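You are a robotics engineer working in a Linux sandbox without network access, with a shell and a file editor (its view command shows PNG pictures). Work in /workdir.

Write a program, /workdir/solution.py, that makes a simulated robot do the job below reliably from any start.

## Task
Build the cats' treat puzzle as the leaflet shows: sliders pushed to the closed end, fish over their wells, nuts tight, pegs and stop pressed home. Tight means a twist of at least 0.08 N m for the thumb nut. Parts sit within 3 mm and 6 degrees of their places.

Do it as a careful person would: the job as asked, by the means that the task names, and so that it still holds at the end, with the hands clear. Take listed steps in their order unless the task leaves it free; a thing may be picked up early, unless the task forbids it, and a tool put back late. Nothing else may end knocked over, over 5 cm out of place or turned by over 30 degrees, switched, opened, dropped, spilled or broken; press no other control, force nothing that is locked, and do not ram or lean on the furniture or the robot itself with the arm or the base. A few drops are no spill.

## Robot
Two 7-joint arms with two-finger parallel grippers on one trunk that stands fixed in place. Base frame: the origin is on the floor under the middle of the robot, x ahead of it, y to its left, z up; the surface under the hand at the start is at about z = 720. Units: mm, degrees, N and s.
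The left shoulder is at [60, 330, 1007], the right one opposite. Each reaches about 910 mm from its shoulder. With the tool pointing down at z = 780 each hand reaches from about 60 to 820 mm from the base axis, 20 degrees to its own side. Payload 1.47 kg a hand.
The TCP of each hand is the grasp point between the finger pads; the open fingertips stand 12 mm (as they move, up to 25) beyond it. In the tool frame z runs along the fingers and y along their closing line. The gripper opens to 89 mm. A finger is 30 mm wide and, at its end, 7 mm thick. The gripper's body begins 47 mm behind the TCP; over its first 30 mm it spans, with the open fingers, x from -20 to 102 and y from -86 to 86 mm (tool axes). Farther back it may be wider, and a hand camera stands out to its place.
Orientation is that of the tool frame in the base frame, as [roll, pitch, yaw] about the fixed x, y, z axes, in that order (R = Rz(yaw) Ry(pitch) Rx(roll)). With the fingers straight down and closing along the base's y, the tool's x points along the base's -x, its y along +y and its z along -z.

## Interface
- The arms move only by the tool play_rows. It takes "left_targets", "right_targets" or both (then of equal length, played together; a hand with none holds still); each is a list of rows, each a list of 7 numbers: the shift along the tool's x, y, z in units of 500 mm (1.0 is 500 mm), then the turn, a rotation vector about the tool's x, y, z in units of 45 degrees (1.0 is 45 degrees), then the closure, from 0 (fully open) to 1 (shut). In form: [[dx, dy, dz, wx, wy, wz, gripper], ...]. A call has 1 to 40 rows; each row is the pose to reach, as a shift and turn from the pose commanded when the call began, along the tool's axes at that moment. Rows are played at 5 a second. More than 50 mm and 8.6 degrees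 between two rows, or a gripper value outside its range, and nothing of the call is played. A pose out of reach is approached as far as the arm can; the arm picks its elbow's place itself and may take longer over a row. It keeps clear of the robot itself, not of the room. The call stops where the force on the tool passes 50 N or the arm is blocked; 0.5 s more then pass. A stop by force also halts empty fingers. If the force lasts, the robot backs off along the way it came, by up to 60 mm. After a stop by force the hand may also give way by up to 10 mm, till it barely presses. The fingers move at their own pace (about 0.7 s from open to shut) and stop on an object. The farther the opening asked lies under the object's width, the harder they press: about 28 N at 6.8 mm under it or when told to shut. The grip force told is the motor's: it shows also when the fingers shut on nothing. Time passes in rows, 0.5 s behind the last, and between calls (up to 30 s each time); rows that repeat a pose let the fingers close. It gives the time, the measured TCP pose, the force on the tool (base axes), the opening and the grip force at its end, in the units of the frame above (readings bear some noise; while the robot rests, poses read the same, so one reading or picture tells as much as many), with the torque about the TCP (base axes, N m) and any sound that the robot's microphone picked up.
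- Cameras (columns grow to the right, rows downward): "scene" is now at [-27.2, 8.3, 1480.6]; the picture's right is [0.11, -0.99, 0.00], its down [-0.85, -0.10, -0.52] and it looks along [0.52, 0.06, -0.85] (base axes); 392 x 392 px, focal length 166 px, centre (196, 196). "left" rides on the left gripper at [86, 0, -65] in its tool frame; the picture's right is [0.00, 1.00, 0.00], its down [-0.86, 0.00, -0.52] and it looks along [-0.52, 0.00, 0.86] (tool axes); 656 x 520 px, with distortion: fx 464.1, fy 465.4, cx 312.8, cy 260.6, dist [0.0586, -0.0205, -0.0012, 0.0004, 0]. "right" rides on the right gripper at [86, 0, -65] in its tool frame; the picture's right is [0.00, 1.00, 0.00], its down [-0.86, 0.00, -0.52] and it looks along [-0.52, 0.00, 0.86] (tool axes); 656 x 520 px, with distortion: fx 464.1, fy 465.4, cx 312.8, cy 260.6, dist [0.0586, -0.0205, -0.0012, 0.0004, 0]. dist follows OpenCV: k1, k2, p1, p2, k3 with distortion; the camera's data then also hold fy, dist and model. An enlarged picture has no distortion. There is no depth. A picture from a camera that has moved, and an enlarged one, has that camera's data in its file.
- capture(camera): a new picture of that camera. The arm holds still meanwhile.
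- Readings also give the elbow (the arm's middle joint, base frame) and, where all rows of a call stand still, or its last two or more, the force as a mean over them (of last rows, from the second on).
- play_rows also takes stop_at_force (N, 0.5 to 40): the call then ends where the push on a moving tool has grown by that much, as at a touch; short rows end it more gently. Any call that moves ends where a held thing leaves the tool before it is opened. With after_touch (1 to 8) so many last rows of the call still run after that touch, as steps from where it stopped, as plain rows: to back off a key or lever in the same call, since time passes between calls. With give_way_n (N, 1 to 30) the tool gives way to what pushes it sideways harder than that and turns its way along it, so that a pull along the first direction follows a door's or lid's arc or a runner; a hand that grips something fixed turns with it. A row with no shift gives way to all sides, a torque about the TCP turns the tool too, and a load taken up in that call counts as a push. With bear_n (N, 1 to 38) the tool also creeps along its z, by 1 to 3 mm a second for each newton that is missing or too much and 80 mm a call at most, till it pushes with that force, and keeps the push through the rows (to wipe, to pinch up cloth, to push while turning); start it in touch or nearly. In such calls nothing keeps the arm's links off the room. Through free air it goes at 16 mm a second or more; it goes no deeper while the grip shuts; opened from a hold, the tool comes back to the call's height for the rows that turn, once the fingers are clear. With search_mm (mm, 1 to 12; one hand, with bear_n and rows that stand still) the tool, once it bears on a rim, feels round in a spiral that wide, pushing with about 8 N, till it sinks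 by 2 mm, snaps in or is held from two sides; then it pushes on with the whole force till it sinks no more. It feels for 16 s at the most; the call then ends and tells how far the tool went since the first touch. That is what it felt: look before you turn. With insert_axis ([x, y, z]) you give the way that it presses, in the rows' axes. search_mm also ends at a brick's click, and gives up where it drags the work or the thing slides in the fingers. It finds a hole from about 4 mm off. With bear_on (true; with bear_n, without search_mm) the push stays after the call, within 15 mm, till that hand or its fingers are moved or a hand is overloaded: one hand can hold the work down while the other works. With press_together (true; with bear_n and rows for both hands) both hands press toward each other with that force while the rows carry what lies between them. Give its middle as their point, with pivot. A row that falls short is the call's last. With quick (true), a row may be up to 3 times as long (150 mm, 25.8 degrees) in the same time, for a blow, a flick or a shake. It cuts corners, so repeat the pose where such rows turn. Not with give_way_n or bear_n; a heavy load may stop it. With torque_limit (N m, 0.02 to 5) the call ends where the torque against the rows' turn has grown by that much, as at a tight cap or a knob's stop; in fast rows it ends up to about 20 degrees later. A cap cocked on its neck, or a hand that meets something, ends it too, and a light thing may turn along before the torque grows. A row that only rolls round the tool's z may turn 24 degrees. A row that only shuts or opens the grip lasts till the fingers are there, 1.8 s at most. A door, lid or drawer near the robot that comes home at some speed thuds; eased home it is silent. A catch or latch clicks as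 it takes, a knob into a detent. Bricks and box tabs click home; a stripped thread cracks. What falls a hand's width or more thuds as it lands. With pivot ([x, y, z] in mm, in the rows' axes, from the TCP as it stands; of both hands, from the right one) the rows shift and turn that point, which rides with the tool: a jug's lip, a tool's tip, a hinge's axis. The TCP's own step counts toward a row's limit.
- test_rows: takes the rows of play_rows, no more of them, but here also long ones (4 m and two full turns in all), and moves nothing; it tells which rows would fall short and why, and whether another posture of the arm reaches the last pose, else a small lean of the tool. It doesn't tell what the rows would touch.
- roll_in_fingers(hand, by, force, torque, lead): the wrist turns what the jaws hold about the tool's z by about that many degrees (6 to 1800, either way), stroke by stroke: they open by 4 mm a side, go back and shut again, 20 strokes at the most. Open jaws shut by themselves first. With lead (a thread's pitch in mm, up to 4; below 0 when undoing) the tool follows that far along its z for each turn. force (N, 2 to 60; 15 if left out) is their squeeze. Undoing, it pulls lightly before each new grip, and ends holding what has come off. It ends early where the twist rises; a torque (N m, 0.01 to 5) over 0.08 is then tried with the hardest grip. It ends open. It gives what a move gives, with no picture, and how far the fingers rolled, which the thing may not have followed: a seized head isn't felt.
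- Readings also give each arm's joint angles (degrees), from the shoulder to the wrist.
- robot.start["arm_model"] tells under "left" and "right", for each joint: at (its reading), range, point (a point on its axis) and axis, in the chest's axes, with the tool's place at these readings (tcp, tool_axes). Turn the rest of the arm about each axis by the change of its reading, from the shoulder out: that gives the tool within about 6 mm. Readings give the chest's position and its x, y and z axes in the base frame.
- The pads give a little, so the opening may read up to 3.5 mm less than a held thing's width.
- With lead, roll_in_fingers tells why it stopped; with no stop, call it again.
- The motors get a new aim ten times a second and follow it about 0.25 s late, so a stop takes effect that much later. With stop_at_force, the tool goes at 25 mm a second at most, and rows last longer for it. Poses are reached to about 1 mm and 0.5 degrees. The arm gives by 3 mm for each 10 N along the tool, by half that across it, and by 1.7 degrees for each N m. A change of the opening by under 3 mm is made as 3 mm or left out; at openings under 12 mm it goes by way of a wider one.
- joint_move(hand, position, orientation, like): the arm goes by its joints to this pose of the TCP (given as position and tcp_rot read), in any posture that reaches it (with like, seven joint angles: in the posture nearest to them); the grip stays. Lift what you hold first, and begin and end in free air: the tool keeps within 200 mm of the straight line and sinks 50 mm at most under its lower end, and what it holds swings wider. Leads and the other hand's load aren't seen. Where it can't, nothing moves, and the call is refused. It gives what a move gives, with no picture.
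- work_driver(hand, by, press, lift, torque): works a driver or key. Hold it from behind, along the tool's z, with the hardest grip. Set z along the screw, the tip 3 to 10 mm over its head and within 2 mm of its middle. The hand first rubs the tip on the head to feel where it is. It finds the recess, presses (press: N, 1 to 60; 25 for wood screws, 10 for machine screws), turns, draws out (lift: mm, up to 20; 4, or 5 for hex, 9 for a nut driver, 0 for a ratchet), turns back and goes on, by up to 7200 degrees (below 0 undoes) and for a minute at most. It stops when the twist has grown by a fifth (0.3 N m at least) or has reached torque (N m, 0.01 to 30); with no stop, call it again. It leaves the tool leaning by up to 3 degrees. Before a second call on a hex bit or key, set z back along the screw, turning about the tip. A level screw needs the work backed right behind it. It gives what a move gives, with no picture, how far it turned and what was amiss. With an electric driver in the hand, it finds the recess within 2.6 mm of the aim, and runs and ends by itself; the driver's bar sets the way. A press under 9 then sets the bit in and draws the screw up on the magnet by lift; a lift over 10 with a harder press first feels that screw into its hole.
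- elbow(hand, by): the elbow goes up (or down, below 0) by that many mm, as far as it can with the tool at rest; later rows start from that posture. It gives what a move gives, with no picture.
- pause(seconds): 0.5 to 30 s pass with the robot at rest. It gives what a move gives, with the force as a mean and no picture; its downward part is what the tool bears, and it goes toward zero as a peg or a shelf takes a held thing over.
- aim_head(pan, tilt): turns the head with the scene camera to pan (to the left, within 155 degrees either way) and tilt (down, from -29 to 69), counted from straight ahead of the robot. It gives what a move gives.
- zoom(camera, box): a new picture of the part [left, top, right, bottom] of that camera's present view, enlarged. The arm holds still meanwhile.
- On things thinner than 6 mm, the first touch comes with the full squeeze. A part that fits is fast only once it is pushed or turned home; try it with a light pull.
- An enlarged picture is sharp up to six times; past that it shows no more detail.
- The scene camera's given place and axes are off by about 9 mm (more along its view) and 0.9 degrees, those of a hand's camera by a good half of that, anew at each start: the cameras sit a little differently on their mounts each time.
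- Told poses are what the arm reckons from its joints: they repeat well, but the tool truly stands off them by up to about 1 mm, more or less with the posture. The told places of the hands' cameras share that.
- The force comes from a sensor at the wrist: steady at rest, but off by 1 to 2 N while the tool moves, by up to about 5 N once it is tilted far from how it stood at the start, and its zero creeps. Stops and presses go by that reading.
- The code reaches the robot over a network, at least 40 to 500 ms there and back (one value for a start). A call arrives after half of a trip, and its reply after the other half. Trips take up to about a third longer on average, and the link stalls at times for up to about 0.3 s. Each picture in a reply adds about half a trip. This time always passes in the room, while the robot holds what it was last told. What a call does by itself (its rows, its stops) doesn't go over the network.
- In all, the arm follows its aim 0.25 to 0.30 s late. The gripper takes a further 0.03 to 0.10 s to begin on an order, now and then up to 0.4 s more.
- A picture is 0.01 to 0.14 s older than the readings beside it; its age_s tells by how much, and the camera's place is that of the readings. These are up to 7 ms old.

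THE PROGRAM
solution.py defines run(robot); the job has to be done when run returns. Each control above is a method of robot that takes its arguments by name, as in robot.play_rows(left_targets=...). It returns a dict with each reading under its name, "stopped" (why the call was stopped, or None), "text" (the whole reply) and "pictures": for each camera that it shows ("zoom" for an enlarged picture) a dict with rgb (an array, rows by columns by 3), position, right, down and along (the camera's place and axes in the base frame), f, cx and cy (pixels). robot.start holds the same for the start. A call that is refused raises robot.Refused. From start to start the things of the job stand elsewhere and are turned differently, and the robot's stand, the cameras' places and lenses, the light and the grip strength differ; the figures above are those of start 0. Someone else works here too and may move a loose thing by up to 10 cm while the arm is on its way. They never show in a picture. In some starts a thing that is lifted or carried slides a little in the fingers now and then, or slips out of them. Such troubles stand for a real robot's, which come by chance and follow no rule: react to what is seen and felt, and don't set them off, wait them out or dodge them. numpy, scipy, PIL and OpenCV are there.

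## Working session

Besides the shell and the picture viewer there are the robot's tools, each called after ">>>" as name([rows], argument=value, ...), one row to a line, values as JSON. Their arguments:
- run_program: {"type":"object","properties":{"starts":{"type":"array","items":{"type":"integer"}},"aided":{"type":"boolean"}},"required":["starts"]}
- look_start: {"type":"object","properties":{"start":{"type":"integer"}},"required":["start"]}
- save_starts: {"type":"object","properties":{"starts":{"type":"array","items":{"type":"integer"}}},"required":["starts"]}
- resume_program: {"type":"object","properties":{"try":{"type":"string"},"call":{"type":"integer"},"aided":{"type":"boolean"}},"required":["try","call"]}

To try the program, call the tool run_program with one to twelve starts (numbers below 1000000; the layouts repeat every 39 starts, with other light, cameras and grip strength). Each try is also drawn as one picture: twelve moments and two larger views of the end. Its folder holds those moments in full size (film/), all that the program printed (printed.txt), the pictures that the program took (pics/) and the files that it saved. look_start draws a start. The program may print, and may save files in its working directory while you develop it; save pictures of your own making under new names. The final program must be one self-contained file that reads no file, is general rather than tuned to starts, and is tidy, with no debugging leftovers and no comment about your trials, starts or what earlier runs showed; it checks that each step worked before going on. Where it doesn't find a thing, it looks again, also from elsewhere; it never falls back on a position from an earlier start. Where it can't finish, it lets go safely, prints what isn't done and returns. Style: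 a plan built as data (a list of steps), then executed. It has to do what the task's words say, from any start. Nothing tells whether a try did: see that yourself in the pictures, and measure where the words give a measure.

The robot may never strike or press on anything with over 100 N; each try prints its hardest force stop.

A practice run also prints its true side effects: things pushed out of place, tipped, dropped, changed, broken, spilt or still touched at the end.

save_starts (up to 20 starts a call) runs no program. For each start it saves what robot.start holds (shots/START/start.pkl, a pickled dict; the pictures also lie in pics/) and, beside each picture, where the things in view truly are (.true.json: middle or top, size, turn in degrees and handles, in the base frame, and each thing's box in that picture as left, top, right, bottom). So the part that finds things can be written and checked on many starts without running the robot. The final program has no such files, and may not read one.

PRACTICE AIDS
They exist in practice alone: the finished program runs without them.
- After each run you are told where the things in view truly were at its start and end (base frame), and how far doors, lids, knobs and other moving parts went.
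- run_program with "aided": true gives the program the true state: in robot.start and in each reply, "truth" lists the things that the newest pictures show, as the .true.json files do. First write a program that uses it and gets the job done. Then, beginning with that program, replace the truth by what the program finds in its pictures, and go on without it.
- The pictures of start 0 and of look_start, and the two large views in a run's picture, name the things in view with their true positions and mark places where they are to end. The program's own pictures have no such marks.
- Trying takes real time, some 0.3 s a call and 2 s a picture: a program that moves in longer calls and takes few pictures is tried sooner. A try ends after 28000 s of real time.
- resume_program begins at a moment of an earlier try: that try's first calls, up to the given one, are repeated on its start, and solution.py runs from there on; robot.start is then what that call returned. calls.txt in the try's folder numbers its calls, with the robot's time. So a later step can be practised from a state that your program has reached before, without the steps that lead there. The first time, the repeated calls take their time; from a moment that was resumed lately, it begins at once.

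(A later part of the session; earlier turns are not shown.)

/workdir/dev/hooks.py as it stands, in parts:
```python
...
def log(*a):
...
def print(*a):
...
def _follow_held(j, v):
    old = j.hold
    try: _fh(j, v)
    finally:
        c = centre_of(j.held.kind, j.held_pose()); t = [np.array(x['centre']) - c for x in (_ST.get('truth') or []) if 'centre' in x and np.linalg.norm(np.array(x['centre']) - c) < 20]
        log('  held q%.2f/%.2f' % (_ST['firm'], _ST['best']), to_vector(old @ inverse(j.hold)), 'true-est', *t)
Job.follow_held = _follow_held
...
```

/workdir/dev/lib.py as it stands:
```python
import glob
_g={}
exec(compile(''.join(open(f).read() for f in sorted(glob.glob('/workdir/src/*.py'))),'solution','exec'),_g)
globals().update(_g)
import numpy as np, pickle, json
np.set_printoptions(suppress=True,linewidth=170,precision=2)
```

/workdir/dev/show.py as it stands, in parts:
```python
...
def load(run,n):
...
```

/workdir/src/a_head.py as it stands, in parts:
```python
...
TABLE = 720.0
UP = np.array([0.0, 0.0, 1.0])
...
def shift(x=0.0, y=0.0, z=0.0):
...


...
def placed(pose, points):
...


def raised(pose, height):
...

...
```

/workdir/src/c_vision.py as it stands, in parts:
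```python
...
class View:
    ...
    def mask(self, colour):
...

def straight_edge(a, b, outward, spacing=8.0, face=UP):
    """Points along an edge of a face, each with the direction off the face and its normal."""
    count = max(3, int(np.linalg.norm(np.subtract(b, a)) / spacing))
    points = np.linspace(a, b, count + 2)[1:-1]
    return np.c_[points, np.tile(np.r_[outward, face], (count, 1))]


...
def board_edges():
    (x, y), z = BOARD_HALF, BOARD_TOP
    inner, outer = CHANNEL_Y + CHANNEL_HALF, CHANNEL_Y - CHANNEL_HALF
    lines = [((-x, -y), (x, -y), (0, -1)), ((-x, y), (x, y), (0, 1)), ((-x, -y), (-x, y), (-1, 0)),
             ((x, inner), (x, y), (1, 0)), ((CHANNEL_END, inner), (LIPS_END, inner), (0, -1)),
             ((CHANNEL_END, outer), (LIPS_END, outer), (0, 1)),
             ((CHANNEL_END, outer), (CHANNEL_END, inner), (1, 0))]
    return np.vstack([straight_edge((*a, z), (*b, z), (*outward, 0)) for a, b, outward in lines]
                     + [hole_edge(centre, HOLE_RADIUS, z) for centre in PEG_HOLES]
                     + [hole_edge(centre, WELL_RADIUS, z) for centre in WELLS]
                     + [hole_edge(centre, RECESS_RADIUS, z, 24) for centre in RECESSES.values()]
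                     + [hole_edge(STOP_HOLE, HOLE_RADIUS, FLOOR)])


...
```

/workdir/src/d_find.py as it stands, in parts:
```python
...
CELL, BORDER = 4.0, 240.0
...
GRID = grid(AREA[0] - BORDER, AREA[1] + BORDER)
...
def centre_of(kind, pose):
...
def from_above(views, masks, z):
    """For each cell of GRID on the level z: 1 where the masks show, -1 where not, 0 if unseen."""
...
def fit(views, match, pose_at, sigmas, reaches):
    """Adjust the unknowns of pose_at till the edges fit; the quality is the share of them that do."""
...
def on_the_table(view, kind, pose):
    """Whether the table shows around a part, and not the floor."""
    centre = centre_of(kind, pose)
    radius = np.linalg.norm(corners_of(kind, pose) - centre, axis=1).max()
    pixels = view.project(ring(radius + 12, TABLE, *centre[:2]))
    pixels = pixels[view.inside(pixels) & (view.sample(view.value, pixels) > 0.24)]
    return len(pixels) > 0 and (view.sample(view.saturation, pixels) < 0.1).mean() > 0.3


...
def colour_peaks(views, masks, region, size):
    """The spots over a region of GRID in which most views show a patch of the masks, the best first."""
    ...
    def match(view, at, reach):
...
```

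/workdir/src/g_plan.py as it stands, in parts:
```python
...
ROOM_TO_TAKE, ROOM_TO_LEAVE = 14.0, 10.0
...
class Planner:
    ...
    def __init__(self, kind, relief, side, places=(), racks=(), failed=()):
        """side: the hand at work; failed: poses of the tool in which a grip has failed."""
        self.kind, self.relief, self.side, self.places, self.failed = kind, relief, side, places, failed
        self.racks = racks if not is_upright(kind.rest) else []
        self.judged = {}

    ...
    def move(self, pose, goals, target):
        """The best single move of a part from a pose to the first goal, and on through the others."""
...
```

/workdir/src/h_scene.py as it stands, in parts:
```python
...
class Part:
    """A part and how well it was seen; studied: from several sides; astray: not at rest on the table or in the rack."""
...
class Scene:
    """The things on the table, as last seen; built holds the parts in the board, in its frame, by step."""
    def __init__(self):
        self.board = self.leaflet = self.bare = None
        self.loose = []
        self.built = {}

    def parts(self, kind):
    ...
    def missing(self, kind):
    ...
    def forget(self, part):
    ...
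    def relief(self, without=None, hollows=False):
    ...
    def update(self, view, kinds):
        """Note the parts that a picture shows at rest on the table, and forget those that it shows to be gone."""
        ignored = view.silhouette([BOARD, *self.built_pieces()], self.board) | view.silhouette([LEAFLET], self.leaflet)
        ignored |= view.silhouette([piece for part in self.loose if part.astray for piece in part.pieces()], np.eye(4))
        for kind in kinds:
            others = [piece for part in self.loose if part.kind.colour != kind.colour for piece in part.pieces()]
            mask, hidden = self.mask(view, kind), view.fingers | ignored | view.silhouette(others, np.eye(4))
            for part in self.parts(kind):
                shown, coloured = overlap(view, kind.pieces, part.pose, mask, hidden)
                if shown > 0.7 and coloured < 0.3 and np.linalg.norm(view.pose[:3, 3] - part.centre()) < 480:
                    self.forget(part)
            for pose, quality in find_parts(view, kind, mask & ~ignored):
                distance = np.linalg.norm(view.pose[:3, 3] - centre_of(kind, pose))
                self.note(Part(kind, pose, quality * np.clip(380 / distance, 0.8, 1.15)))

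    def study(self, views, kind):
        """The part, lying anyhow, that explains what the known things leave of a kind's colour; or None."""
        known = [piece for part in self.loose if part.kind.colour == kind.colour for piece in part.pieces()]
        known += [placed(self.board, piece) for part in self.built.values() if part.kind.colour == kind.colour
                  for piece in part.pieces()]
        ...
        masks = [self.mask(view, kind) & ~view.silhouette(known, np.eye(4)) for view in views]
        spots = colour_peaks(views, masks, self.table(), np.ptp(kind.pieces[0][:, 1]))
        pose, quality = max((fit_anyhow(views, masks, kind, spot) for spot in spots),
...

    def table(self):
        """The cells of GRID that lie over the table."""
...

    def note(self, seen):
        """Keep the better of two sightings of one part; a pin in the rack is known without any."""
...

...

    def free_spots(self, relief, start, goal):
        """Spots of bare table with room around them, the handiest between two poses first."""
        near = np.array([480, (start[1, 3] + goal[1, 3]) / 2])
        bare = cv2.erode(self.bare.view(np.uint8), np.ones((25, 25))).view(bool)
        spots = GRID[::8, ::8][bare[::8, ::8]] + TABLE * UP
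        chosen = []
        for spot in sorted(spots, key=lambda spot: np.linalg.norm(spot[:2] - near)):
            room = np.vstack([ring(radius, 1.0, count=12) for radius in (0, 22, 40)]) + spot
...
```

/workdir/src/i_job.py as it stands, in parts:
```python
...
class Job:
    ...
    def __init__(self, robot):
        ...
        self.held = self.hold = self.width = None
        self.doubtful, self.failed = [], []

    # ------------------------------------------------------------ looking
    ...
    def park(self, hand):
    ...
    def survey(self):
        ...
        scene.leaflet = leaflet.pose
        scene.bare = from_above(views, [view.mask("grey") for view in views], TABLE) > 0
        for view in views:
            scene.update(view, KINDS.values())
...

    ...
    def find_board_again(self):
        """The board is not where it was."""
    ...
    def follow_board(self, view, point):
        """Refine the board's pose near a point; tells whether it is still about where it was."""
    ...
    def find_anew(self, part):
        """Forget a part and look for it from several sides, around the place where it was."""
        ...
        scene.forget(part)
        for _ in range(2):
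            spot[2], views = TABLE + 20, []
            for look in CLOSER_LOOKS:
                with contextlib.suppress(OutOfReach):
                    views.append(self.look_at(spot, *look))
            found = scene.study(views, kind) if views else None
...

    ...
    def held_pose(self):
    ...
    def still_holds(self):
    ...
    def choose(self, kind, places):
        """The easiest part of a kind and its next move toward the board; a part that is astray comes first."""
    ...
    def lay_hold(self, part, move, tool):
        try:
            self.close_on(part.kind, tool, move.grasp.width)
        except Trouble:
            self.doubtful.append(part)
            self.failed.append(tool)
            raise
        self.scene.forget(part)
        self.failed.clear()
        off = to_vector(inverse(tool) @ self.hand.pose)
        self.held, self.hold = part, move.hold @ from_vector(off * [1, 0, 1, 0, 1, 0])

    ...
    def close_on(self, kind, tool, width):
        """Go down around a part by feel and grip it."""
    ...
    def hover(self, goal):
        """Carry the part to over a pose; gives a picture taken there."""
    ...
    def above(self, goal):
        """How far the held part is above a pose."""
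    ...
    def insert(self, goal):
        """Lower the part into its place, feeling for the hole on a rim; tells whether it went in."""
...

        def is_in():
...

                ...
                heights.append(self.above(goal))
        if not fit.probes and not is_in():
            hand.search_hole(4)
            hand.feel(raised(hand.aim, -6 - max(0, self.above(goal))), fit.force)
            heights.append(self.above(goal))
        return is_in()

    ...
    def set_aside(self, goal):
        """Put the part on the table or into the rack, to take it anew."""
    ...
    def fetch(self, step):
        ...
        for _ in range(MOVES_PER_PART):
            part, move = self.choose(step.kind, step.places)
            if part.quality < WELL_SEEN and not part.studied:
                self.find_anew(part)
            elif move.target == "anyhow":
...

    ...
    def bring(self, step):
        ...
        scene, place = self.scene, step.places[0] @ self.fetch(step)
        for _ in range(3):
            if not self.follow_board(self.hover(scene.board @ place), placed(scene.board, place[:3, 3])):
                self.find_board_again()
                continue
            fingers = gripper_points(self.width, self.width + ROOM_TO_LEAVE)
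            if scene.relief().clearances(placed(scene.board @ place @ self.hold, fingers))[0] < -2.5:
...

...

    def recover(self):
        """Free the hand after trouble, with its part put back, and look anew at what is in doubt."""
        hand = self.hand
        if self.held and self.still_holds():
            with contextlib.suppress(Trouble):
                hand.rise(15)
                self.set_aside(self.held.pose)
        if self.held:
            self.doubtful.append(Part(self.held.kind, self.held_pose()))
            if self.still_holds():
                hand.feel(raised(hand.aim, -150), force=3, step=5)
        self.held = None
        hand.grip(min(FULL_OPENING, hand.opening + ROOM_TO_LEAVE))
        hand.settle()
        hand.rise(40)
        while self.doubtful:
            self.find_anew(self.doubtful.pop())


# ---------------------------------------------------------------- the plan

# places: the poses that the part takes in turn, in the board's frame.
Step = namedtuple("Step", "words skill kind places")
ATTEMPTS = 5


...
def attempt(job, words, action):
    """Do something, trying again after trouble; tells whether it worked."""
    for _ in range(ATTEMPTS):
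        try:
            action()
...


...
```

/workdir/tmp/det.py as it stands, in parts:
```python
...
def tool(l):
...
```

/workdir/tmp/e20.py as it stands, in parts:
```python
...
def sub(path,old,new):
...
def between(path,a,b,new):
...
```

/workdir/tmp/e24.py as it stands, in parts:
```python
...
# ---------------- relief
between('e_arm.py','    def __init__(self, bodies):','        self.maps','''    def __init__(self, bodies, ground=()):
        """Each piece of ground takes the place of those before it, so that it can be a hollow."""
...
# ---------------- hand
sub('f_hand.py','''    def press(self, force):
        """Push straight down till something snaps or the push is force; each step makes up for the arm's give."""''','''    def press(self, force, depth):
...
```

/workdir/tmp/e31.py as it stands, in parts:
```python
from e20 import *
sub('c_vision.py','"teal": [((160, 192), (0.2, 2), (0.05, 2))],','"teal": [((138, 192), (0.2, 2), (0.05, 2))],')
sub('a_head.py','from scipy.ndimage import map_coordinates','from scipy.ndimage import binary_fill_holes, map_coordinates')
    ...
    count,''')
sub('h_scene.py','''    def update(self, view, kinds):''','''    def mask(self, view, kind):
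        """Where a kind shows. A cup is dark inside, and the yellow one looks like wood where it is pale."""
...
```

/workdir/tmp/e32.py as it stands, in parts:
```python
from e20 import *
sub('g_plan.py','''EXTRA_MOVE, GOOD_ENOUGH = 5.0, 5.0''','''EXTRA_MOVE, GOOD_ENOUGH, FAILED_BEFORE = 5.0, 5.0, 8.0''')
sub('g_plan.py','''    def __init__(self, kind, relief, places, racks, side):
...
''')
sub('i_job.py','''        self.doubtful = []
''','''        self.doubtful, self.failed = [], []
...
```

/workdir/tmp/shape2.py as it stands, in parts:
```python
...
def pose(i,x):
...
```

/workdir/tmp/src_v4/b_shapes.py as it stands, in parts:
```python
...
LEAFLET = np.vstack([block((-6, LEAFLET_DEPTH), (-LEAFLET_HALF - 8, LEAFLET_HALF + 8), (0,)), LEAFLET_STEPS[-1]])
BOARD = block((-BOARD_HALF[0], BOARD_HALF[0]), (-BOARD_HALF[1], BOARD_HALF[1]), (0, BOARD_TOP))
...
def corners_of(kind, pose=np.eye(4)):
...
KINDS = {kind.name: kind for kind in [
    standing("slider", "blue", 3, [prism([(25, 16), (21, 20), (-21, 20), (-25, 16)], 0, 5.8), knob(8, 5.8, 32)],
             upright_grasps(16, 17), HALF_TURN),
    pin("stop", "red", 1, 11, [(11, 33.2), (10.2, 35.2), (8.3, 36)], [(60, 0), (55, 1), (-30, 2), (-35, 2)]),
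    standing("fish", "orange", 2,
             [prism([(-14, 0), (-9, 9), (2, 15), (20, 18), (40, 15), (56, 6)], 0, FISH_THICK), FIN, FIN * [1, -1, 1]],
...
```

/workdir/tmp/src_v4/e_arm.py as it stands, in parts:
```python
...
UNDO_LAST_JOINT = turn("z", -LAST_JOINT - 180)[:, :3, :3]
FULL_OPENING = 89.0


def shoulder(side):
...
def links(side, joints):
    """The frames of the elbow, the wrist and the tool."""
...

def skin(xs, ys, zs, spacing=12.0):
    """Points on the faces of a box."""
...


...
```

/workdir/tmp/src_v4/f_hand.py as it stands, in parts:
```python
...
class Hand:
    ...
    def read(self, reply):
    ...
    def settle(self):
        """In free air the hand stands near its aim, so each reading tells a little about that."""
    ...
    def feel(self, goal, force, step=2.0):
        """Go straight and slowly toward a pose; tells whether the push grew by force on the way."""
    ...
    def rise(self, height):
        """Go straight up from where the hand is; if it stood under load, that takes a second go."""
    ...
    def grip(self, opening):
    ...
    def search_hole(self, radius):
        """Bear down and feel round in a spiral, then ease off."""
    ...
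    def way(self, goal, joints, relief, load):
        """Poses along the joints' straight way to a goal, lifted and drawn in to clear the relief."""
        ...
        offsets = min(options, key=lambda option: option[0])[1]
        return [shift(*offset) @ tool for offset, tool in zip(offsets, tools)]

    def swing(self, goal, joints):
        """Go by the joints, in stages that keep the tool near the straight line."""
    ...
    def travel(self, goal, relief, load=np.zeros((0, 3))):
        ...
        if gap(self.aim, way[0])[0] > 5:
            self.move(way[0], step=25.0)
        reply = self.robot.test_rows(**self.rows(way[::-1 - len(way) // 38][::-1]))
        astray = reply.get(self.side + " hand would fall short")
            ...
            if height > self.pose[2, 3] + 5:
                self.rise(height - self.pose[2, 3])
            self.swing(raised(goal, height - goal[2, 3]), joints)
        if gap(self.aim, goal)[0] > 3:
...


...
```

```bash
cd /workdir && cat > tmp/t33.py <<'E'
import glob,re,collections
cnt=collections.Counter(); drops=collections.Counter()
for f in sorted(glob.glob('runs/*/log.txt')):
    ch=None; L=open(f).read().split('\n'); held=False
    for i,l in enumerate(L):
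        m=re.match(r' choose (\w+(?: cup)?) .* (left|right) (\w+) cost \S+ lean (\d+)',l)
        if m: ch=(m[1].split()[-1],m[3],int(m[4])); held=False
        if l.startswith('  held q') and not held and ch: cnt[ch]+=1; held=True
        if 'the held thing left' in l and l.startswith('   #') or 'was dropped' in l:
            drops[ch]+=1; print(f[5:-8],ch,held,L[i-1][3:110].split(' q[')[0],'|',l[3:].split(' q[')[0], re.findall(r'in row \d+',l), re.findall("'heard.*",l))
for k in sorted(set(cnt)|set(drops)): print(k,cnt[k],drops[k])
E
python tmp/t33.py
```

```text
009_start1 ('peg', 'board', 55) False #81 t181 play r n3  p[607.6, -157.8, 810.1] f[0.2, -0.2, -0.4] w15.2 | #83 t185 play r n20  p[545.4, 141.3, 836.2] f[0.5, -0.5, -0.2] w5.5 ['in row 16', 'in row 16'] []
012_start1 ('slider', 'board', 0) False #64 t146 play l n1  p[481.0, -111.1, 762.1] f[-0.1, -0.1, -0.1] w16.1 | #65 t147 play l n2  p[480.7, -111.1, 803.4] f[-0.1, 0.1, -0.4] w5.5 ['in row 2'] []
012_start10 ('cup', 'board', 0) False #514 t1194 play l n2  p[719.0, 504.6, 802.2] f[0.0, -0.9, -0.7] w35.6 | #516 t1194 play l n15  p[719.1, 504.6, 802.4] f[-0.4, -0.4, -0.6] w33.6 ['in row 1'] []
013_start1 ('peg', 'board', 55) False #200 t423 play r n5  p[606.5, -157.3, 857.7] f[0.1, -0.6, -0.2] w15.2 | #202 t427 play r n23  p[559.4, 113.9, 867.9] f[0.2, -0.9, -0.1] w5.9 ['in row 16'] []
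013_start1 ('peg', 'table', 116) False #270 t550 play l n3  p[667.2, -119.9, 809.2] f[-0.1, -0.3, -0.7] w15.6 | #272 t552 play l n12  p[699.9, -56.7, 808.3] f[-0.2, -1.0, -0.7] w5.9 ['in row 4'] []
013_start19 ('peg', 'board', 60) False #224 t372 play r n3  p[697.0, -462.3, 814.5] f[-0.2, 0.7, -0.5] w15.1 | #226 t373 play r n40  p[692.7, -434.1, 813.5] f[-0.3, 0.6, -0.4] w6.1 ['in row 3'] []
013_start36 ('peg', 'board', 65) True #156 t250 play r n16  p[727.4, 8.6, 911.2] f[0.1, 0.1, -0.7] w15.1 | #157 t252 play r n6  p[727.6, 7.7, 771.0] f[0.0, 0.2, -0.5] w6.5 ['in row 6'] []
013_start36 ('peg', 'board', 65) True #157 t252 play r n6  p[727.6, 7.7, 771.0] f[0.0, 0.2, -0.5] w6.5 | #158 t253 play r n31 {'stop_at_force': 3} p[727.9, 7.8, 767.5] f[-0.1, 0.1, -0.5] w6.5 ['in row 1'] []
013_start36 ('peg', 'board', 65) False #247 t378 play r n15  p[649.3, -42.5, 934.4] f[-1.2, -0.2, -1.2] w14.9 | #248 t380 play r n6  p[649.0, -42.3, 805.3] f[-1.3, -0.3, -1.0] w5.7 ['in row 6'] []
016_start44 ('peg', 'board', 60) False #302 t828 play r n3  p[575.0, -266.0, 808.4] f[-0.4, -0.6, -0.2] w15.1 | #304 t832 play r n29  p[600.2, -253.3, 832.0] f[-0.2, -1.1, -0.6] w5.3 ['in row 15'] []
016_start44 ('peg', 'board', 60) False #376 t936 play r n3  p[488.3, -535.2, 818.3] f[-0.1, -0.9, -0.4] w15.1 | #378 t939 play r n27  p[584.0, -387.8, 809.8] f[-0.2, -0.8, -0.1] w6.0 ['in row 9'] []
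016_start44 ('peg', 'board', 60) False #584 t1258 play r n1  p[567.3, -552.3, 750.8] f[-0.1, -0.4, -0.1] w14.9 | #585 t1259 play r n7  p[566.9, -552.9, 863.0] f[-0.4, -0.4, 0.0] w6.7 ['in row 6'] []
016_start44 ('peg', 'board', 60) False #610 t1314 play r n1  p[572.5, -556.6, 750.7] f[0.1, -0.3, 0.1] w15.1 | #611 t1316 play r n7  p[572.0, -556.2, 866.9] f[-0.2, -0.3, -0.6] w5.5 ['in row 6'] []
016_start45 ('stop', 'rack', 60) False #122 t217 play r n1  p[743.4, -282.4, 752.1] f[0.2, -0.3, 1.4] w21.8 | #123 t219 play r n4  p[743.4, -282.8, 848.9] f[0.4, -0.3, 0.8] w12.6 ['in row 4'] ["'heard': 'thud'}"]
('cup', 'board', 0) 19 1
('fish', 'board', 0) 7 0
('fish', 'board', 20) 3 0
('lid', 'board', 0) 15 0
('lid', 'board', 20) 1 0
('nut', 'board', 0) 13 0
('peg', 'board', 35) 2 0
('peg', 'board', 55) 1 2
('peg', 'board', 60) 39 5
('peg', 'board', 65) 8 3
('peg', 'rack', 60) 1 0
('peg', 'rack', 65) 1 0
('peg', 'table', 90) 1 0
('peg', 'table', 91) 6 0
('peg', 'table', 115) 4 0
('peg', 'table', 116) 3 1
('peg', 'table', 135) 2 0
('slider', 'board', 0) 22 1
('stop', 'board', 0) 4 0
('stop', 'board', 20) 2 0
('stop', 'rack', 60) 7 1
('stop', 'table', 90) 4 0
```

```bash
cd /workdir && cat > tmp/t34.py <<'E'
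import glob,re,collections,numpy as np
np.set_printoptions(suppress=True,precision=1,linewidth=150)
n=collections.Counter()
for f in sorted(glob.glob('runs/01[2-9]*/log.txt')):
    ch=None; out=[]
    for l in open(f):
        m=re.match(r' choose (\w+(?: cup)?) .* (left|right) (\w+) cost \S+ lean (\d+)',l)
        if m: ch=(m[1].split()[-1],m[3],int(m[4])); first=True
        m=re.match(r'  held q(\S+) \[(.*?)\]',l)
        if m and ch:
            v=np.array(m[2].split(),float)
            if first: out.append(ch[0][0]+('!' if np.linalg.norm(v[:3])>3 or np.linalg.norm(v[3:])>3 else ''))
            first=False
            if np.linalg.norm(v[:3])>3 or np.linalg.norm(v[3:])>3: print('   ',f[5:-8],ch,m[1],v)
        if l.startswith('>>') and 'held thing' in l: out.append('DROP')
    print(f[5:-8],' '.join(out))
E
python tmp/t34.py; grep -E "^==|^>>|^ choose|^  study|^  inserted|^  pressed" runs/016_start46/log.txt | cut -c1-130 | sed -e 's/ true \[\]//' -e 's/true-est//' | head -70
```

```text
    012_start1 ('slider', 'board', 0) 0.88/0.88 [ 0.6  0.  -0.2 -0.  -0.2  5.9]
    012_start1 ('peg', 'board', 60) 0.57/0.74 [ 2.7  0.1 -7.3 -0.1  2.1  0. ]
012_start1 s DROP s s! f f n n n p p p p p p p p! c c c l l l
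    012_start10 ('slider', 'board', 0) 0.77/0.77 [-1.1 -0.5  3.2  0.  -0.2 -7.7]
    012_start10 ('peg', 'board', 60) 0.70/0.84 [ 9.1  0.4 -6.3 -0.  -8.9 -0. ]
    012_start10 ('peg', 'board', 60) 0.36/0.90 [-3.6 -0.   3.6 -0.1  8.2 -0. ]
    012_start10 ('peg', 'board', 60) 0.24/0.89 [-4.2  0.1 -1.8 -0.1 11.  -0. ]
    012_start10 ('peg', 'board', 60) 0.33/0.89 [-5.  -0.7 -2.   0.  12.7 -0. ]
    012_start10 ('cup', 'board', 0) 0.45/0.73 [ -2.5   0.1 -14.9   0.    4.    0. ]
012_start10 s s s s f f n n p p! p p p p p p c! c DROP c l l l
    012_start8 ('slider', 'board', 0) 0.83/0.83 [-0.5 -0.5  2.5  0.  -0.2 -5.2]
    012_start8 ('peg', 'table', 90) 0.67/0.86 [ 0.   1.8 -2.3  0.1  3.  -0. ]
012_start8 s s s s f f n n p p p p p! p p p p p c c c l l l
013_start1 s s s p p DROP p DROP p
013_start19 s s s p p p DROP p p
013_start36 s s p p DROP p p p p p
014_start11 
014_start22 
014_start3 p p p
015_start12 c c l c
015_start23 p p p p p p p
015_start4 s s s s s n n
016_start44 s s s s s s f f n n p DROP p DROP p p p p p DROP DROP p c c c l l l
016_start45 s s s DROP
016_start46 s s s s s s f f n n p p p p p p p p c c c c l l l
== survey t=0 real=0
== slider 1 at the closed end t=77 real=216
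 choose slider [ 539.1 -217.5  736. ] q0.64 right board cost 0.1 lean 0 goal [ 473.8 -132.7  735. ] tilt 0>0 w16
  inserted True above -0.3 off [-0.3 -0.2]
== slider 2 at the closed end t=125 real=384
 choose slider [ 458.6 -242.8  736. ] q1.05 right board cost 0.3 lean 0 goal [ 474.5 -132.6  735. ] tilt 0>0 w16
  inserted True above 0.1 off [-0.5  0.1]
== slider 3 at the closed end t=159 real=481
 choose slider [ 469.8 -318.5  736. ] q1.02 right board cost 0.8 lean 0 goal [ 474.7 -133.1  735. ] tilt 0>0 w16
  inserted True above 0.1 off [ 0.  -0.1]
== stop pressed home t=194 real=606
 choose stop [ 717.4 -328.3  731. ] q0.86 right table cost 14.4 lean 90 goal [ 360. -248.  731.] tilt 90>90 w22
 choose stop [ 378. -248.  731.] q1.00 right rack cost 6.6 lean 60 goal [ 650.9 -353.2  725. ] tilt 90>0 w22
  inserted True above -0.0 off [ 0.8 -0.4]
 choose stop [ 650.9 -353.8  743. ] q1.00 right board cost 0.3 lean 0 goal [ 474.6 -116.3  730. ] tilt 0>0 w22
  inserted True above -0.9 off [0.3 0.2]
  pressed 15.0 snap
== fish 1 over its well t=284 real=953
 choose fish [ 374.8 -100.9  725. ] q0.66 right board cost 3.0 lean 0 goal [540.  126.9 749. ] tilt 0>0 w36
  inserted True above -0.1 off [-0.6 -0.4]
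== fish 2 over its well t=329 real=1110
 choose fish [ 541.9 -366.1  725. ] q0.66 right board cost 5.0 lean 0 goal [542.9  32.2 749. ] tilt 0>0 w36
  inserted True above -0.4 off [0.2 0.2]
== nut 1 tight t=356 real=1206
 choose nut [572.1 281.6 728. ] q0.46 left board cost 4.7 lean 0 goal [539.9 127.4 760. ] tilt 0>0 w24
  study nut [202, 208, 211, 214] [569.4 283.  728. ] tilt 0 astray False q [0.84, 0.82] board [-290.2   26.4    8. ]
 choose nut [569.4 283.  728. ] q1.20 left board cost 4.7 lean 0 goal [539.9 127.4 760. ] tilt 0>0 w24
  inserted True above 6.5 off [-0.1 -0.4]
== nut 2 tight t=578 real=2385
 choose nut [681.6 372.2 728. ] q0.95 left board cost 3.6 lean 0 goal [545.7  32.2 760. ] tilt 0>0 w24
  inserted True above 6.4 off [-0.4 -0.1]
== peg 1 pressed home t=765 real=3336
 choose peg [ 599.8 -211.7  727.7] q0.90 right board cost 2.8 lean 60 goal [625.7 -90.5 744. ] tilt 91>0 w16
  inserted True above -0.1 off [1.1 0.1]
  pressed 15.0 snap
== peg 2 pressed home t=808 real=3504
 choose peg [ 664.2 -221.   727.7] q1.05 right board cost 3.0 lean 65 goal [ 624.2 -138.9  744. ] tilt 91>0 w16
  inserted True above 3.6 off [0.3 0.1]
  pressed 15.0 
  pressed 44.0 snap
== peg 3 pressed home t=871 real=3829
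 choose peg [ 548.3 -280.6  727.7] q1.04 right board cost 3.2 lean 60 goal [574.4 -92.  744. ] tilt 91>0 w16
  inserted True above 1.9 off [ 0.9 -0.3]
  pressed 15.0 
  pressed 44.0 snap
== peg 4 pressed home t=934 real=4052
 choose peg [ 733.9 -131.   727.7] q0.85 right board cost 3.8 lean 65 goal [ 574.9 -139.5  744. ] tilt 91>0 w16
  inserted True above 1.9 off [0.8 0.1]
  pressed 15.0 snap
  pressed 15.0 
== peg 5 pressed home t=992 real=4313
 choose peg [ 723.5 -383.   727.7] q0.79 right table cost 9.8 lean 91 goal [ 354.5 -248.   728.2] tilt 91>91 w16
 choose peg [ 378.  -248.   727.7] q1.00 right board cost 2.3 lean 60 goal [523.6 -92.8 744. ] tilt 91>0 w16
  inserted True above 2.6 off [ 0.1 -0.1]
  pressed 15.0 
  pressed 44.0 snap
== peg 6 pressed home t=1094 real=4801
 choose peg [ 738.7 -474.3  727.7] q0.89 right table cost 10.3 lean 91 goal [ 354.5 -280.   728.2] tilt 91>91 w16
 choose peg [ 378.  -280.   727.7] q1.00 right board cost 2.4 lean 60 goal [ 524.8 -139.7  744. ] tilt 91>0 w16
  inserted True above 2.2 off [0.3 0.4]
  pressed 15.0 
  pressed 44.0 snap
== teal cup in its recess t=1192 real=5249
 choose teal cup [691.5 214.5 747. ] q0.75 left board cost 1.1 lean 0 goal [617.4 112.9 735. ] tilt 0>0 w46
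  inserted True above 0.9 off [0.6 0.2]
== yellow cup in its recess t=1228 real=5418
 choose yellow cup [494.7 423.9 741. ] q0.83 left board cost 0.7 lean 0 goal [618.6  42.6 735. ] tilt 0>0 w46
  inserted True above -0.2 off [-0.7 -0.2]
== pink cup in its recess t=1257 real=5564
 choose pink cup [461.5 204.5 736. ] q0.80 left board cost 0.9 lean 0 goal [619.2 -29.  735. ] tilt 0>0 w46
```

```bash
cd /workdir && export OPENBLAS_NUM_THREADS=1; python dev/show.py tmp/a.png 3 0.8 016_start46:599 641 646 016_start44:722 727 703
```

```text
(no output)
```

View /workdir/tmp/a.png

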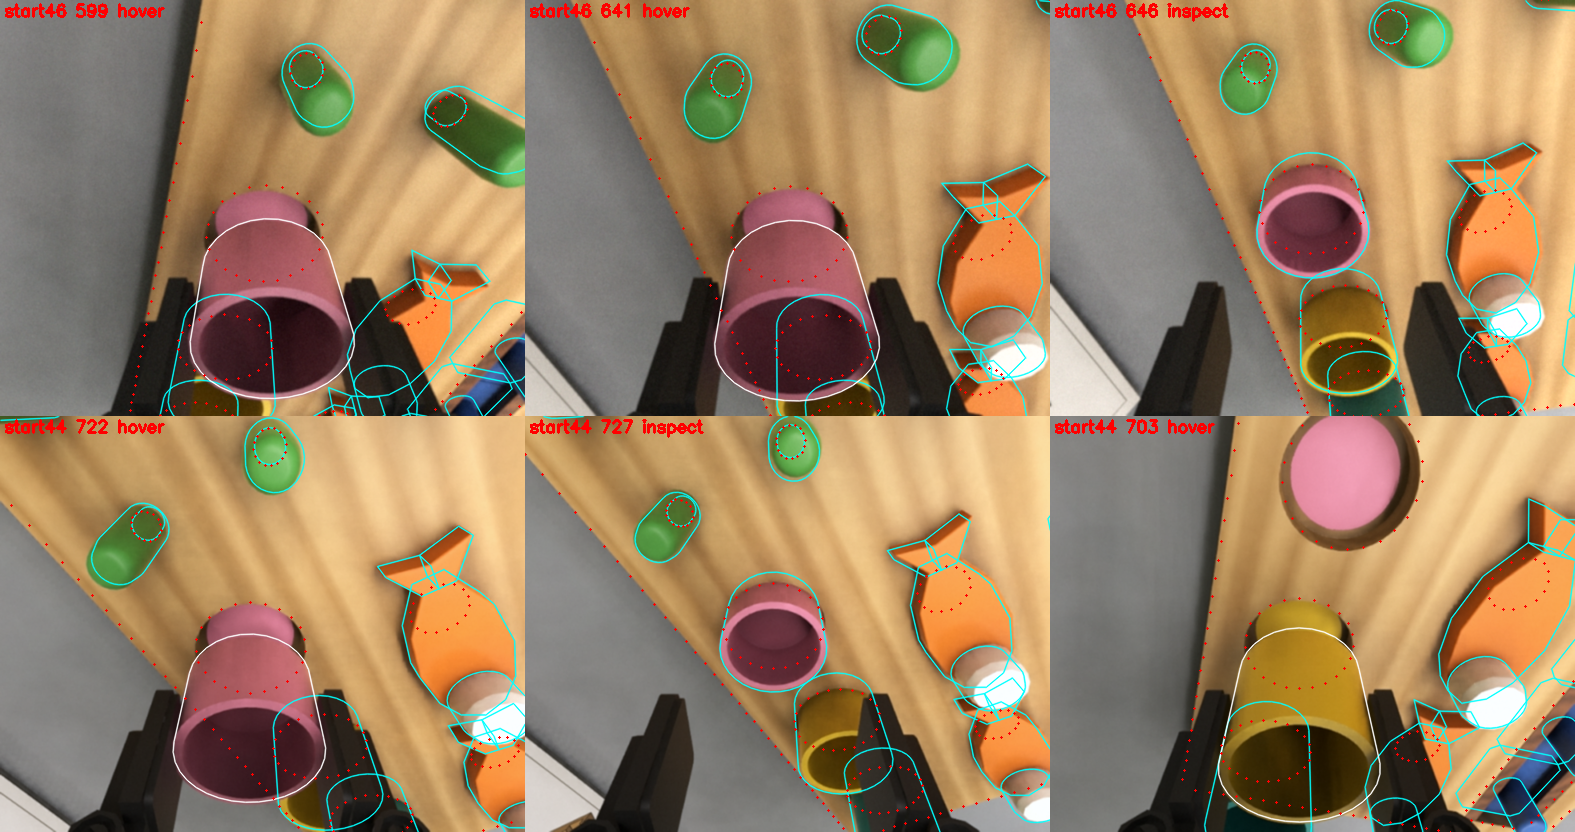

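```bash
cd /workdir/tmp && export OPENBLAS_NUM_THREADS=1; cat > t35.py <<'E'
import sys,glob; sys.path.insert(0,'/workdir/dev')
from show import *
ims=[]
for run in ['016_start44','016_start45','016_start46','015_start4','015_start12','015_start23']:
    fs=sorted(glob.glob(f'/workdir/runs/{run}/v*.pkl'))
    for f in fs:
        d=pickle.load(open(f,'rb'))
        if 'take' in d['caller']: break
    s=Scene(); s.bare=np.unpackbits(d['bare'])[:GRID.shape[0]*GRID.shape[1]].reshape(GRID.shape[:2]).astype(bool)
    t=s.table(); im=np.dstack([s.bare*120+t*100]*3).astype('u1'); c=GRID[t>0]; print(run,c.min(0),c.max(0),d['board'][:2,3],d['leaflet'][:2,3])
    px=lambda p:np.round((np.array(p)[...,:2]-GRID[0,0,:2])/CELL)[...,::-1].astype('i4')
    for k,p,q in d['loose']: cv2.fillConvexPoly(im,cv2.convexHull(px(corners_of(KINDS[k],p))),(0,200,0) if k=='peg' else (255,0,0) if k=='stop' else (0,0,255))
    cv2.polylines(im,[cv2.convexHull(px(placed(d['board'],BOARD)))],True,(255,128,0)); cv2.polylines(im,[cv2.convexHull(px(placed(d['leaflet'],LEAFLET)))],True,(255,0,255))
    ims.append(im[::-1,::-1])
cv2.imwrite('a.png',np.vstack([np.hstack(ims[:3]),np.hstack(ims[3:])])[...,::-1])
E
python t35.py
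```

```text
016_start44 [ 194. -688.    0.] [930. 592.   0.] [518.46 -48.94] [766. -60.]
016_start45 [ 210. -640.    0.] [918. 640.   0.] [455.59 -11.86] [694.  52.]
016_start46 [ 330. -640.    0.] [930. 640.   0.] [547.18  -7.72] [782. -92.]
015_start4 [ 194. -592.    0.] [918. 688.   0.] [572.49  68.56] [754.  20.]
015_start12 [ 202. -640.    0.] [922. 640.   0.] [519.24  -0.41] [738. -28.]
015_start23 [ 198. -640.    0.] [926. 640.   0.] [505.35  39.31] [766. -72.]
```

View /workdir/tmp/a.png

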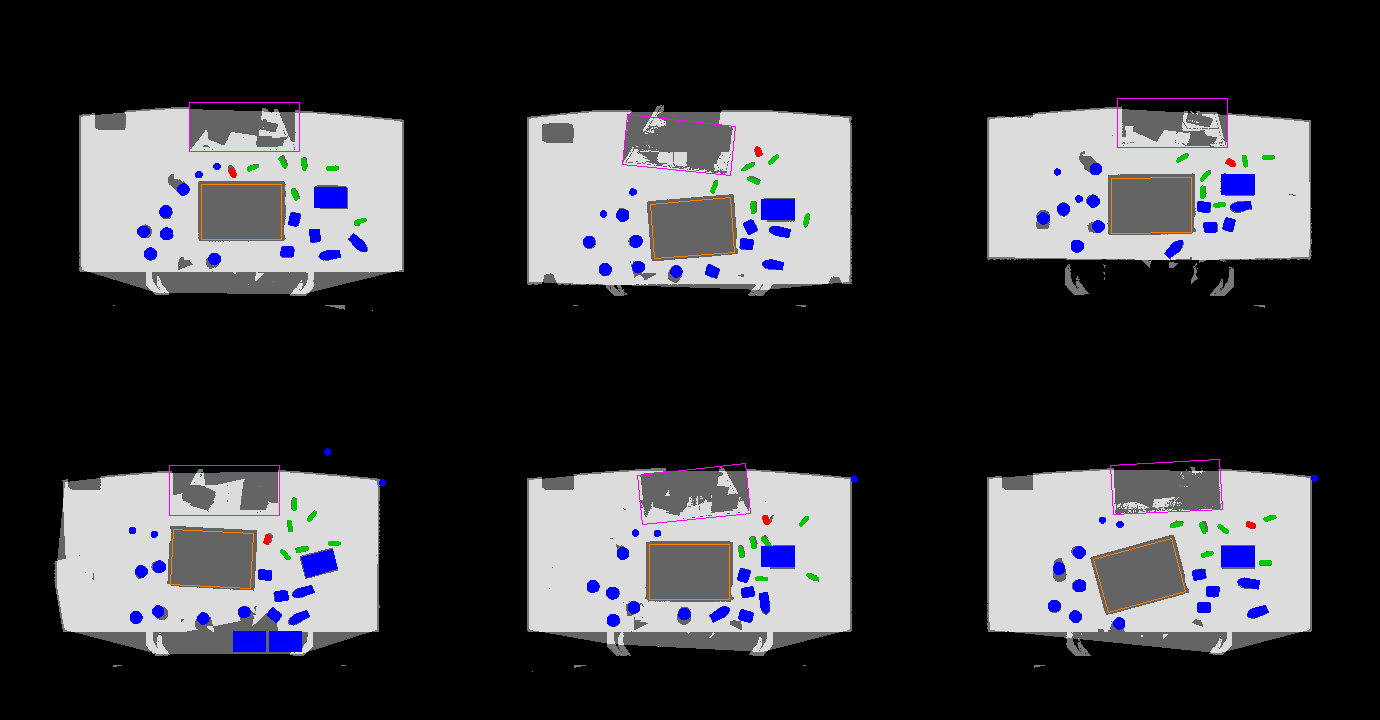

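```bash
cd /workdir/tmp && export OPENBLAS_NUM_THREADS=1; cat > e33.py <<'E'
from e20 import *
# reach
sub('e_arm.py','''FULL_OPENING = 89.0
''','''FULL_OPENING = 89.0
EASY_REACH = 638.0
''')
sub('e_arm.py','''def skin(''','''def drawn_in(side, joints, tool):
    """A pose that lies off that of some joints, shifted toward the shoulder if the arm would be stretched."""
    _, wrist, tip = (frame[:3, 3] - shoulder(side) for frame in links(side, joints))
    reach = max(EASY_REACH, np.linalg.norm(wrist))
    wrist = wrist + tool[:3, 3] - shoulder(side) - tip
    share = np.sqrt(max(0.0, reach ** 2 - wrist[2] ** 2)) / np.linalg.norm(wrist[:2])
    return shift(*min(0.0, share - 1) * wrist[:2]) @ tool


def skin(''')
sub('f_hand.py','''        return [shift(*offset) @ tool for offset, tool in zip(offsets, tools)]''',
'''        return [drawn_in(self.side, q, shift(*offset) @ tool) for q, offset, tool in zip(postures, offsets, tools)]''')
sub('f_hand.py','''            self.move(way[0], step=25.0)
''','''            self.move(way[0], step=25.0, slack=30.0)
''')
sub('f_hand.py','''                self.rise(height - self.pose[2, 3])
            self.swing(raised(goal, height - goal[2, 3]), joints)''','''                over_here = drawn_in(self.side, self.joints, raised(self.aim, height - self.pose[2, 3]))
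                self.move(over_here, step=20.0, slack=40.0)
            self.swing(drawn_in(self.side, joints, raised(goal, height - goal[2, 3])), joints)''')
# variety after trouble
sub('i_job.py','''        self.doubtful, self.failed = [], []
''','''        self.doubtful, self.trying, self.failed = [], [], []
''')
sub('i_job.py','''        try:
            self.close_on(part.kind, tool, move.grasp.width)
        except Trouble:
            self.doubtful.append(part)
            self.failed.append(tool)
            raise
        self.scene.forget(part)
        self.failed.clear()
''','''        self.doubtful.append(part)
        self.close_on(part.kind, tool, move.grasp.width)
        self.doubtful.pop()
        self.scene.forget(part)
        self.trying = [move.goal @ move.hold]
''')
sub('i_job.py','''            part, move = self.choose(step.kind, step.places)
''','''            part, move = self.choose(step.kind, step.places)
            self.trying = [part.pose @ move.hold]
''')
between('i_job.py','    def recover(self):','# ---------------------------------------------------------------- the plan','''    def recover(self):
        """Free the hand after trouble, with its part put back, and look anew at what is in doubt."""
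        hand = self.hand
        if not self.held or self.still_holds():
            self.failed += self.trying
        self.trying = []
        if self.held and self.still_holds():
            with contextlib.suppress(Trouble):
                hand.rise(15)
                self.set_aside(self.held.pose)
        if self.held:
            self.doubtful.append(Part(self.held.kind, self.held_pose()))
            if self.still_holds():
                hand.feel(raised(hand.aim, -150), force=3, step=5)
        self.held = None
        hand.grip(min(FULL_OPENING, hand.opening + ROOM_TO_LEAVE))
        hand.settle()
        hand.rise(40)
        if not self.doubtful:
            self.park(hand)
        while self.doubtful:
            self.find_anew(self.doubtful.pop())


''')
sub('i_job.py','''    """Do something, trying again after trouble; tells whether it worked."""
''','''    """Do something, trying again after trouble; tells whether it worked."""
    job.trying, job.failed = [], []
''')
sub('i_job.py','ATTEMPTS = 5','ATTEMPTS = 8')
sub('g_plan.py','poses of the tool in which a grip has failed','poses of the tool that have led to trouble')
# cups
sub('i_job.py','''        if not fit.probes and not is_in():
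            hand.search_hole(4)
            hand.feel(raised(hand.aim, -6 - max(0, self.above(goal))), fit.force)
            heights.append(self.above(goal))
''','''        for searching in (False, True):
            if not fit.probes and not is_in():
                if searching:
                    hand.search_hole(4)
                hand.feel(raised(hand.aim, -8 - max(0, self.above(goal))), 1.5 * fit.force)
                heights.append(self.above(goal))
''')
sub('i_job.py','''        for _ in range(3):
            if not self.follow_board(self.hover(scene.board @ place), placed(scene.board, place[:3, 3])):
                self.find_board_again()
                continue
''','''        for _ in range(2):
            if not self.follow_board(self.hover(scene.board @ place), placed(scene.board, place[:3, 3])):
                self.find_board_again()
                self.follow_board(self.hover(scene.board @ place), placed(scene.board, place[:3, 3]))
''')
sub('c_vision.py','def straight_edge(a, b, outward, spacing=8.0, face=UP):','def straight_edge(a, b, outward, spacing=6.0, face=UP):')
sub('c_vision.py','RECESS_RADIUS, z, 24)','RECESS_RADIUS, z, 48)')
# table
between('h_scene.py','    def table(self):','    def note(self','''    def map_table(self, views):
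        """Note the cells of GRID in which the table is bare, and how far each cell lies inside its edge."""
        self.bare = (from_above(views, [view.mask("grey") for view in views], TABLE) > 0).view(np.uint8)
        _, labels, boxes, _ = cv2.connectedComponentsWithStats(cv2.morphologyEx(self.bare, cv2.MORPH_OPEN, np.ones((15, 15))))
        broad = ((labels > 0) & (boxes[labels, 4] > 0.1 * boxes[1:, 4].max())).view(np.uint8)
        table = cv2.fillConvexPoly(np.zeros_like(broad), cv2.convexHull(cv2.findNonZero(broad)), 1)
        self.inland = CELL * cv2.distanceTransform(table, cv2.DIST_L2, 3)

    def over_the_table(self, point):
        return self.inland[tuple(np.round((point - GRID[0, 0])[:2] / CELL).astype(int))] > 0

''')
sub('h_scene.py','self.board = self.leaflet = self.bare = None','self.board = self.leaflet = self.bare = self.inland = None')
sub('h_scene.py','colour_peaks(views, masks, self.table(), ','colour_peaks(views, masks, self.inland > 0, ')
sub('h_scene.py','''                distance = np.linalg.norm(view.pose[:3, 3] - centre_of(kind, pose))
                self.note(Part(kind, pose, quality * np.clip(380 / distance, 0.8, 1.15)))
''','''                centre = centre_of(kind, pose)
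                if self.over_the_table(centre):
                    nearness = np.clip(380 / np.linalg.norm(view.pose[:3, 3] - centre), 0.8, 1.15)
                    self.note(Part(kind, pose, quality * nearness))
''')
between('h_scene.py','    def free_spots(self','        chosen = []','''    def free_spots(self, relief, start, goal):
        """Spots of bare table with room around them; first those between two poses and far from the edge."""
        near = np.array([480, (start[1, 3] + goal[1, 3]) / 2, 0])
        costs = np.linalg.norm(GRID - near, axis=2) + 2 * np.maximum(0, 150 - self.inland)
        usable = (cv2.erode(self.bare, np.ones((25, 25))) > 0) & (self.inland > 65)
        spots, costs = (values[::6, ::6][usable[::6, ::6]] for values in (GRID + TABLE * UP, costs))
''')
sub('h_scene.py','for spot in sorted(spots, key=lambda spot: np.linalg.norm(spot[:2] - near)):','for spot in spots[costs.argsort()]:')
sub('i_job.py','''        scene.bare = from_above(views, [view.mask("grey") for view in views], TABLE) > 0
''','''        scene.map_table(views)
''')
E
python e33.py; cd ..; python dev/undef.py; grep -n "in_area\|AREA\|on_the_table" src/*.py
cat > tmp/t35.py <<'E'
import sys,glob; sys.path.insert(0,'/workdir/dev')
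from show import *
ims=[]
for run in ['016_start44','016_start45','016_start46','015_start4','015_start12','015_start23','014_start11','014_start22','014_start3']:
    fs=sorted(glob.glob(f'/workdir/runs/{run}/v*.pkl')); L=[load(run,f[-8:-4]) for f in fs[:11]]
    d=L[10][0]; views=[v for _,v in L[:10]]
    for i in (0,1,2): views[i].pose=views[i].told@L[3][0]['cor']; views[i+5].pose=views[i+5].told@L[8][0]['cor']
    s=Scene(); s.board=d['board']; s.leaflet=d['leaflet']; s.map_table(views)
    for v in views: s.update(v,KINDS.values())
    t=s.inland>0; im=np.dstack([s.bare*120+t*100]*3).astype('u1'); c=GRID[t>0]; print(run,c.min(0),c.max(0),{k.name:s.missing(k) for k in KINDS.values() if s.missing(k)})
    px=lambda p:np.round((np.array(p)[...,:2]-GRID[0,0,:2])/CELL)[...,::-1].astype('i4')
    for p in s.loose: k=p.kind.name; cv2.fillConvexPoly(im,cv2.convexHull(px(corners_of(p.kind,p.pose))),(0,200,0) if k=='peg' else (255,0,0) if k=='stop' else (0,0,255))
    for sp in s.free_spots(s.relief(),s.parts(KINDS['peg'])[0].pose,s.board): cv2.circle(im,tuple(px(sp).tolist()),4,(255,0,255))
    cv2.polylines(im,[cv2.convexHull(px(placed(d['board'],BOARD)))],True,(255,128,0)); cv2.polylines(im,[cv2.convexHull(px(placed(d['leaflet'],LEAFLET)))],True,(255,0,255))
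    ims.append(im[::-1,::-1][70:320])
cv2.imwrite('/workdir/tmp/a.png',np.vstack([np.hstack(ims[i:i+3]) for i in (0,3,6)])[...,::-1])
E
python tmp/t35.py
```

```text
undefined {}
unused ['_PICS', '__getattr__', 'w', '_']
src/d_find.py:3:AREA = np.array([[170.0, -680.0], [1130.0, 680.0]])
src/d_find.py:13:GRID = grid(AREA[0] - BORDER, AREA[1] + BORDER)
src/d_find.py:16:def in_area(point):
src/d_find.py:17:    return bool(np.all((AREA[0] < point[:2]) & (point[:2] < AREA[1])))
src/d_find.py:174:def on_the_table(view, kind, pose):
src/d_find.py:208:        if not in_area(spot) or angle_between(view.pose[:3, 3] - spot, UP) > 65:
src/d_find.py:219:            score = cv2.resize(score, None, fx=scale, fy=scale, interpolation=cv2.INTER_AREA)
src/d_find.py:226:    return [seen for seen in sightings if on_the_table(view, kind, seen.pose)]
016_start44 [ 282. -696.    0.] [938. 600.   0.] {}
016_start45 [ 230. -648.    0.] [926. 648.   0.] {}
016_start46 [ 330. -644.    0.] [938. 648.   0.] {}
015_start4 [ 282. -596.    0.] [922. 696.   0.] {'slider': 1}
015_start12 [ 282. -648.    0.] [926. 648.   0.] {}
015_start23 [ 282. -648.    0.] [930. 648.   0.] {}
014_start11 [ 330. -548.    0.] [934. 704.   0.] {}
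014_start22 [ 230. -596.    0.] [922. 700.   0.] {'slider': 1, 'fish': 1}
014_start3 [ 334. -648.    0.] [934. 648.   0.] {}
```

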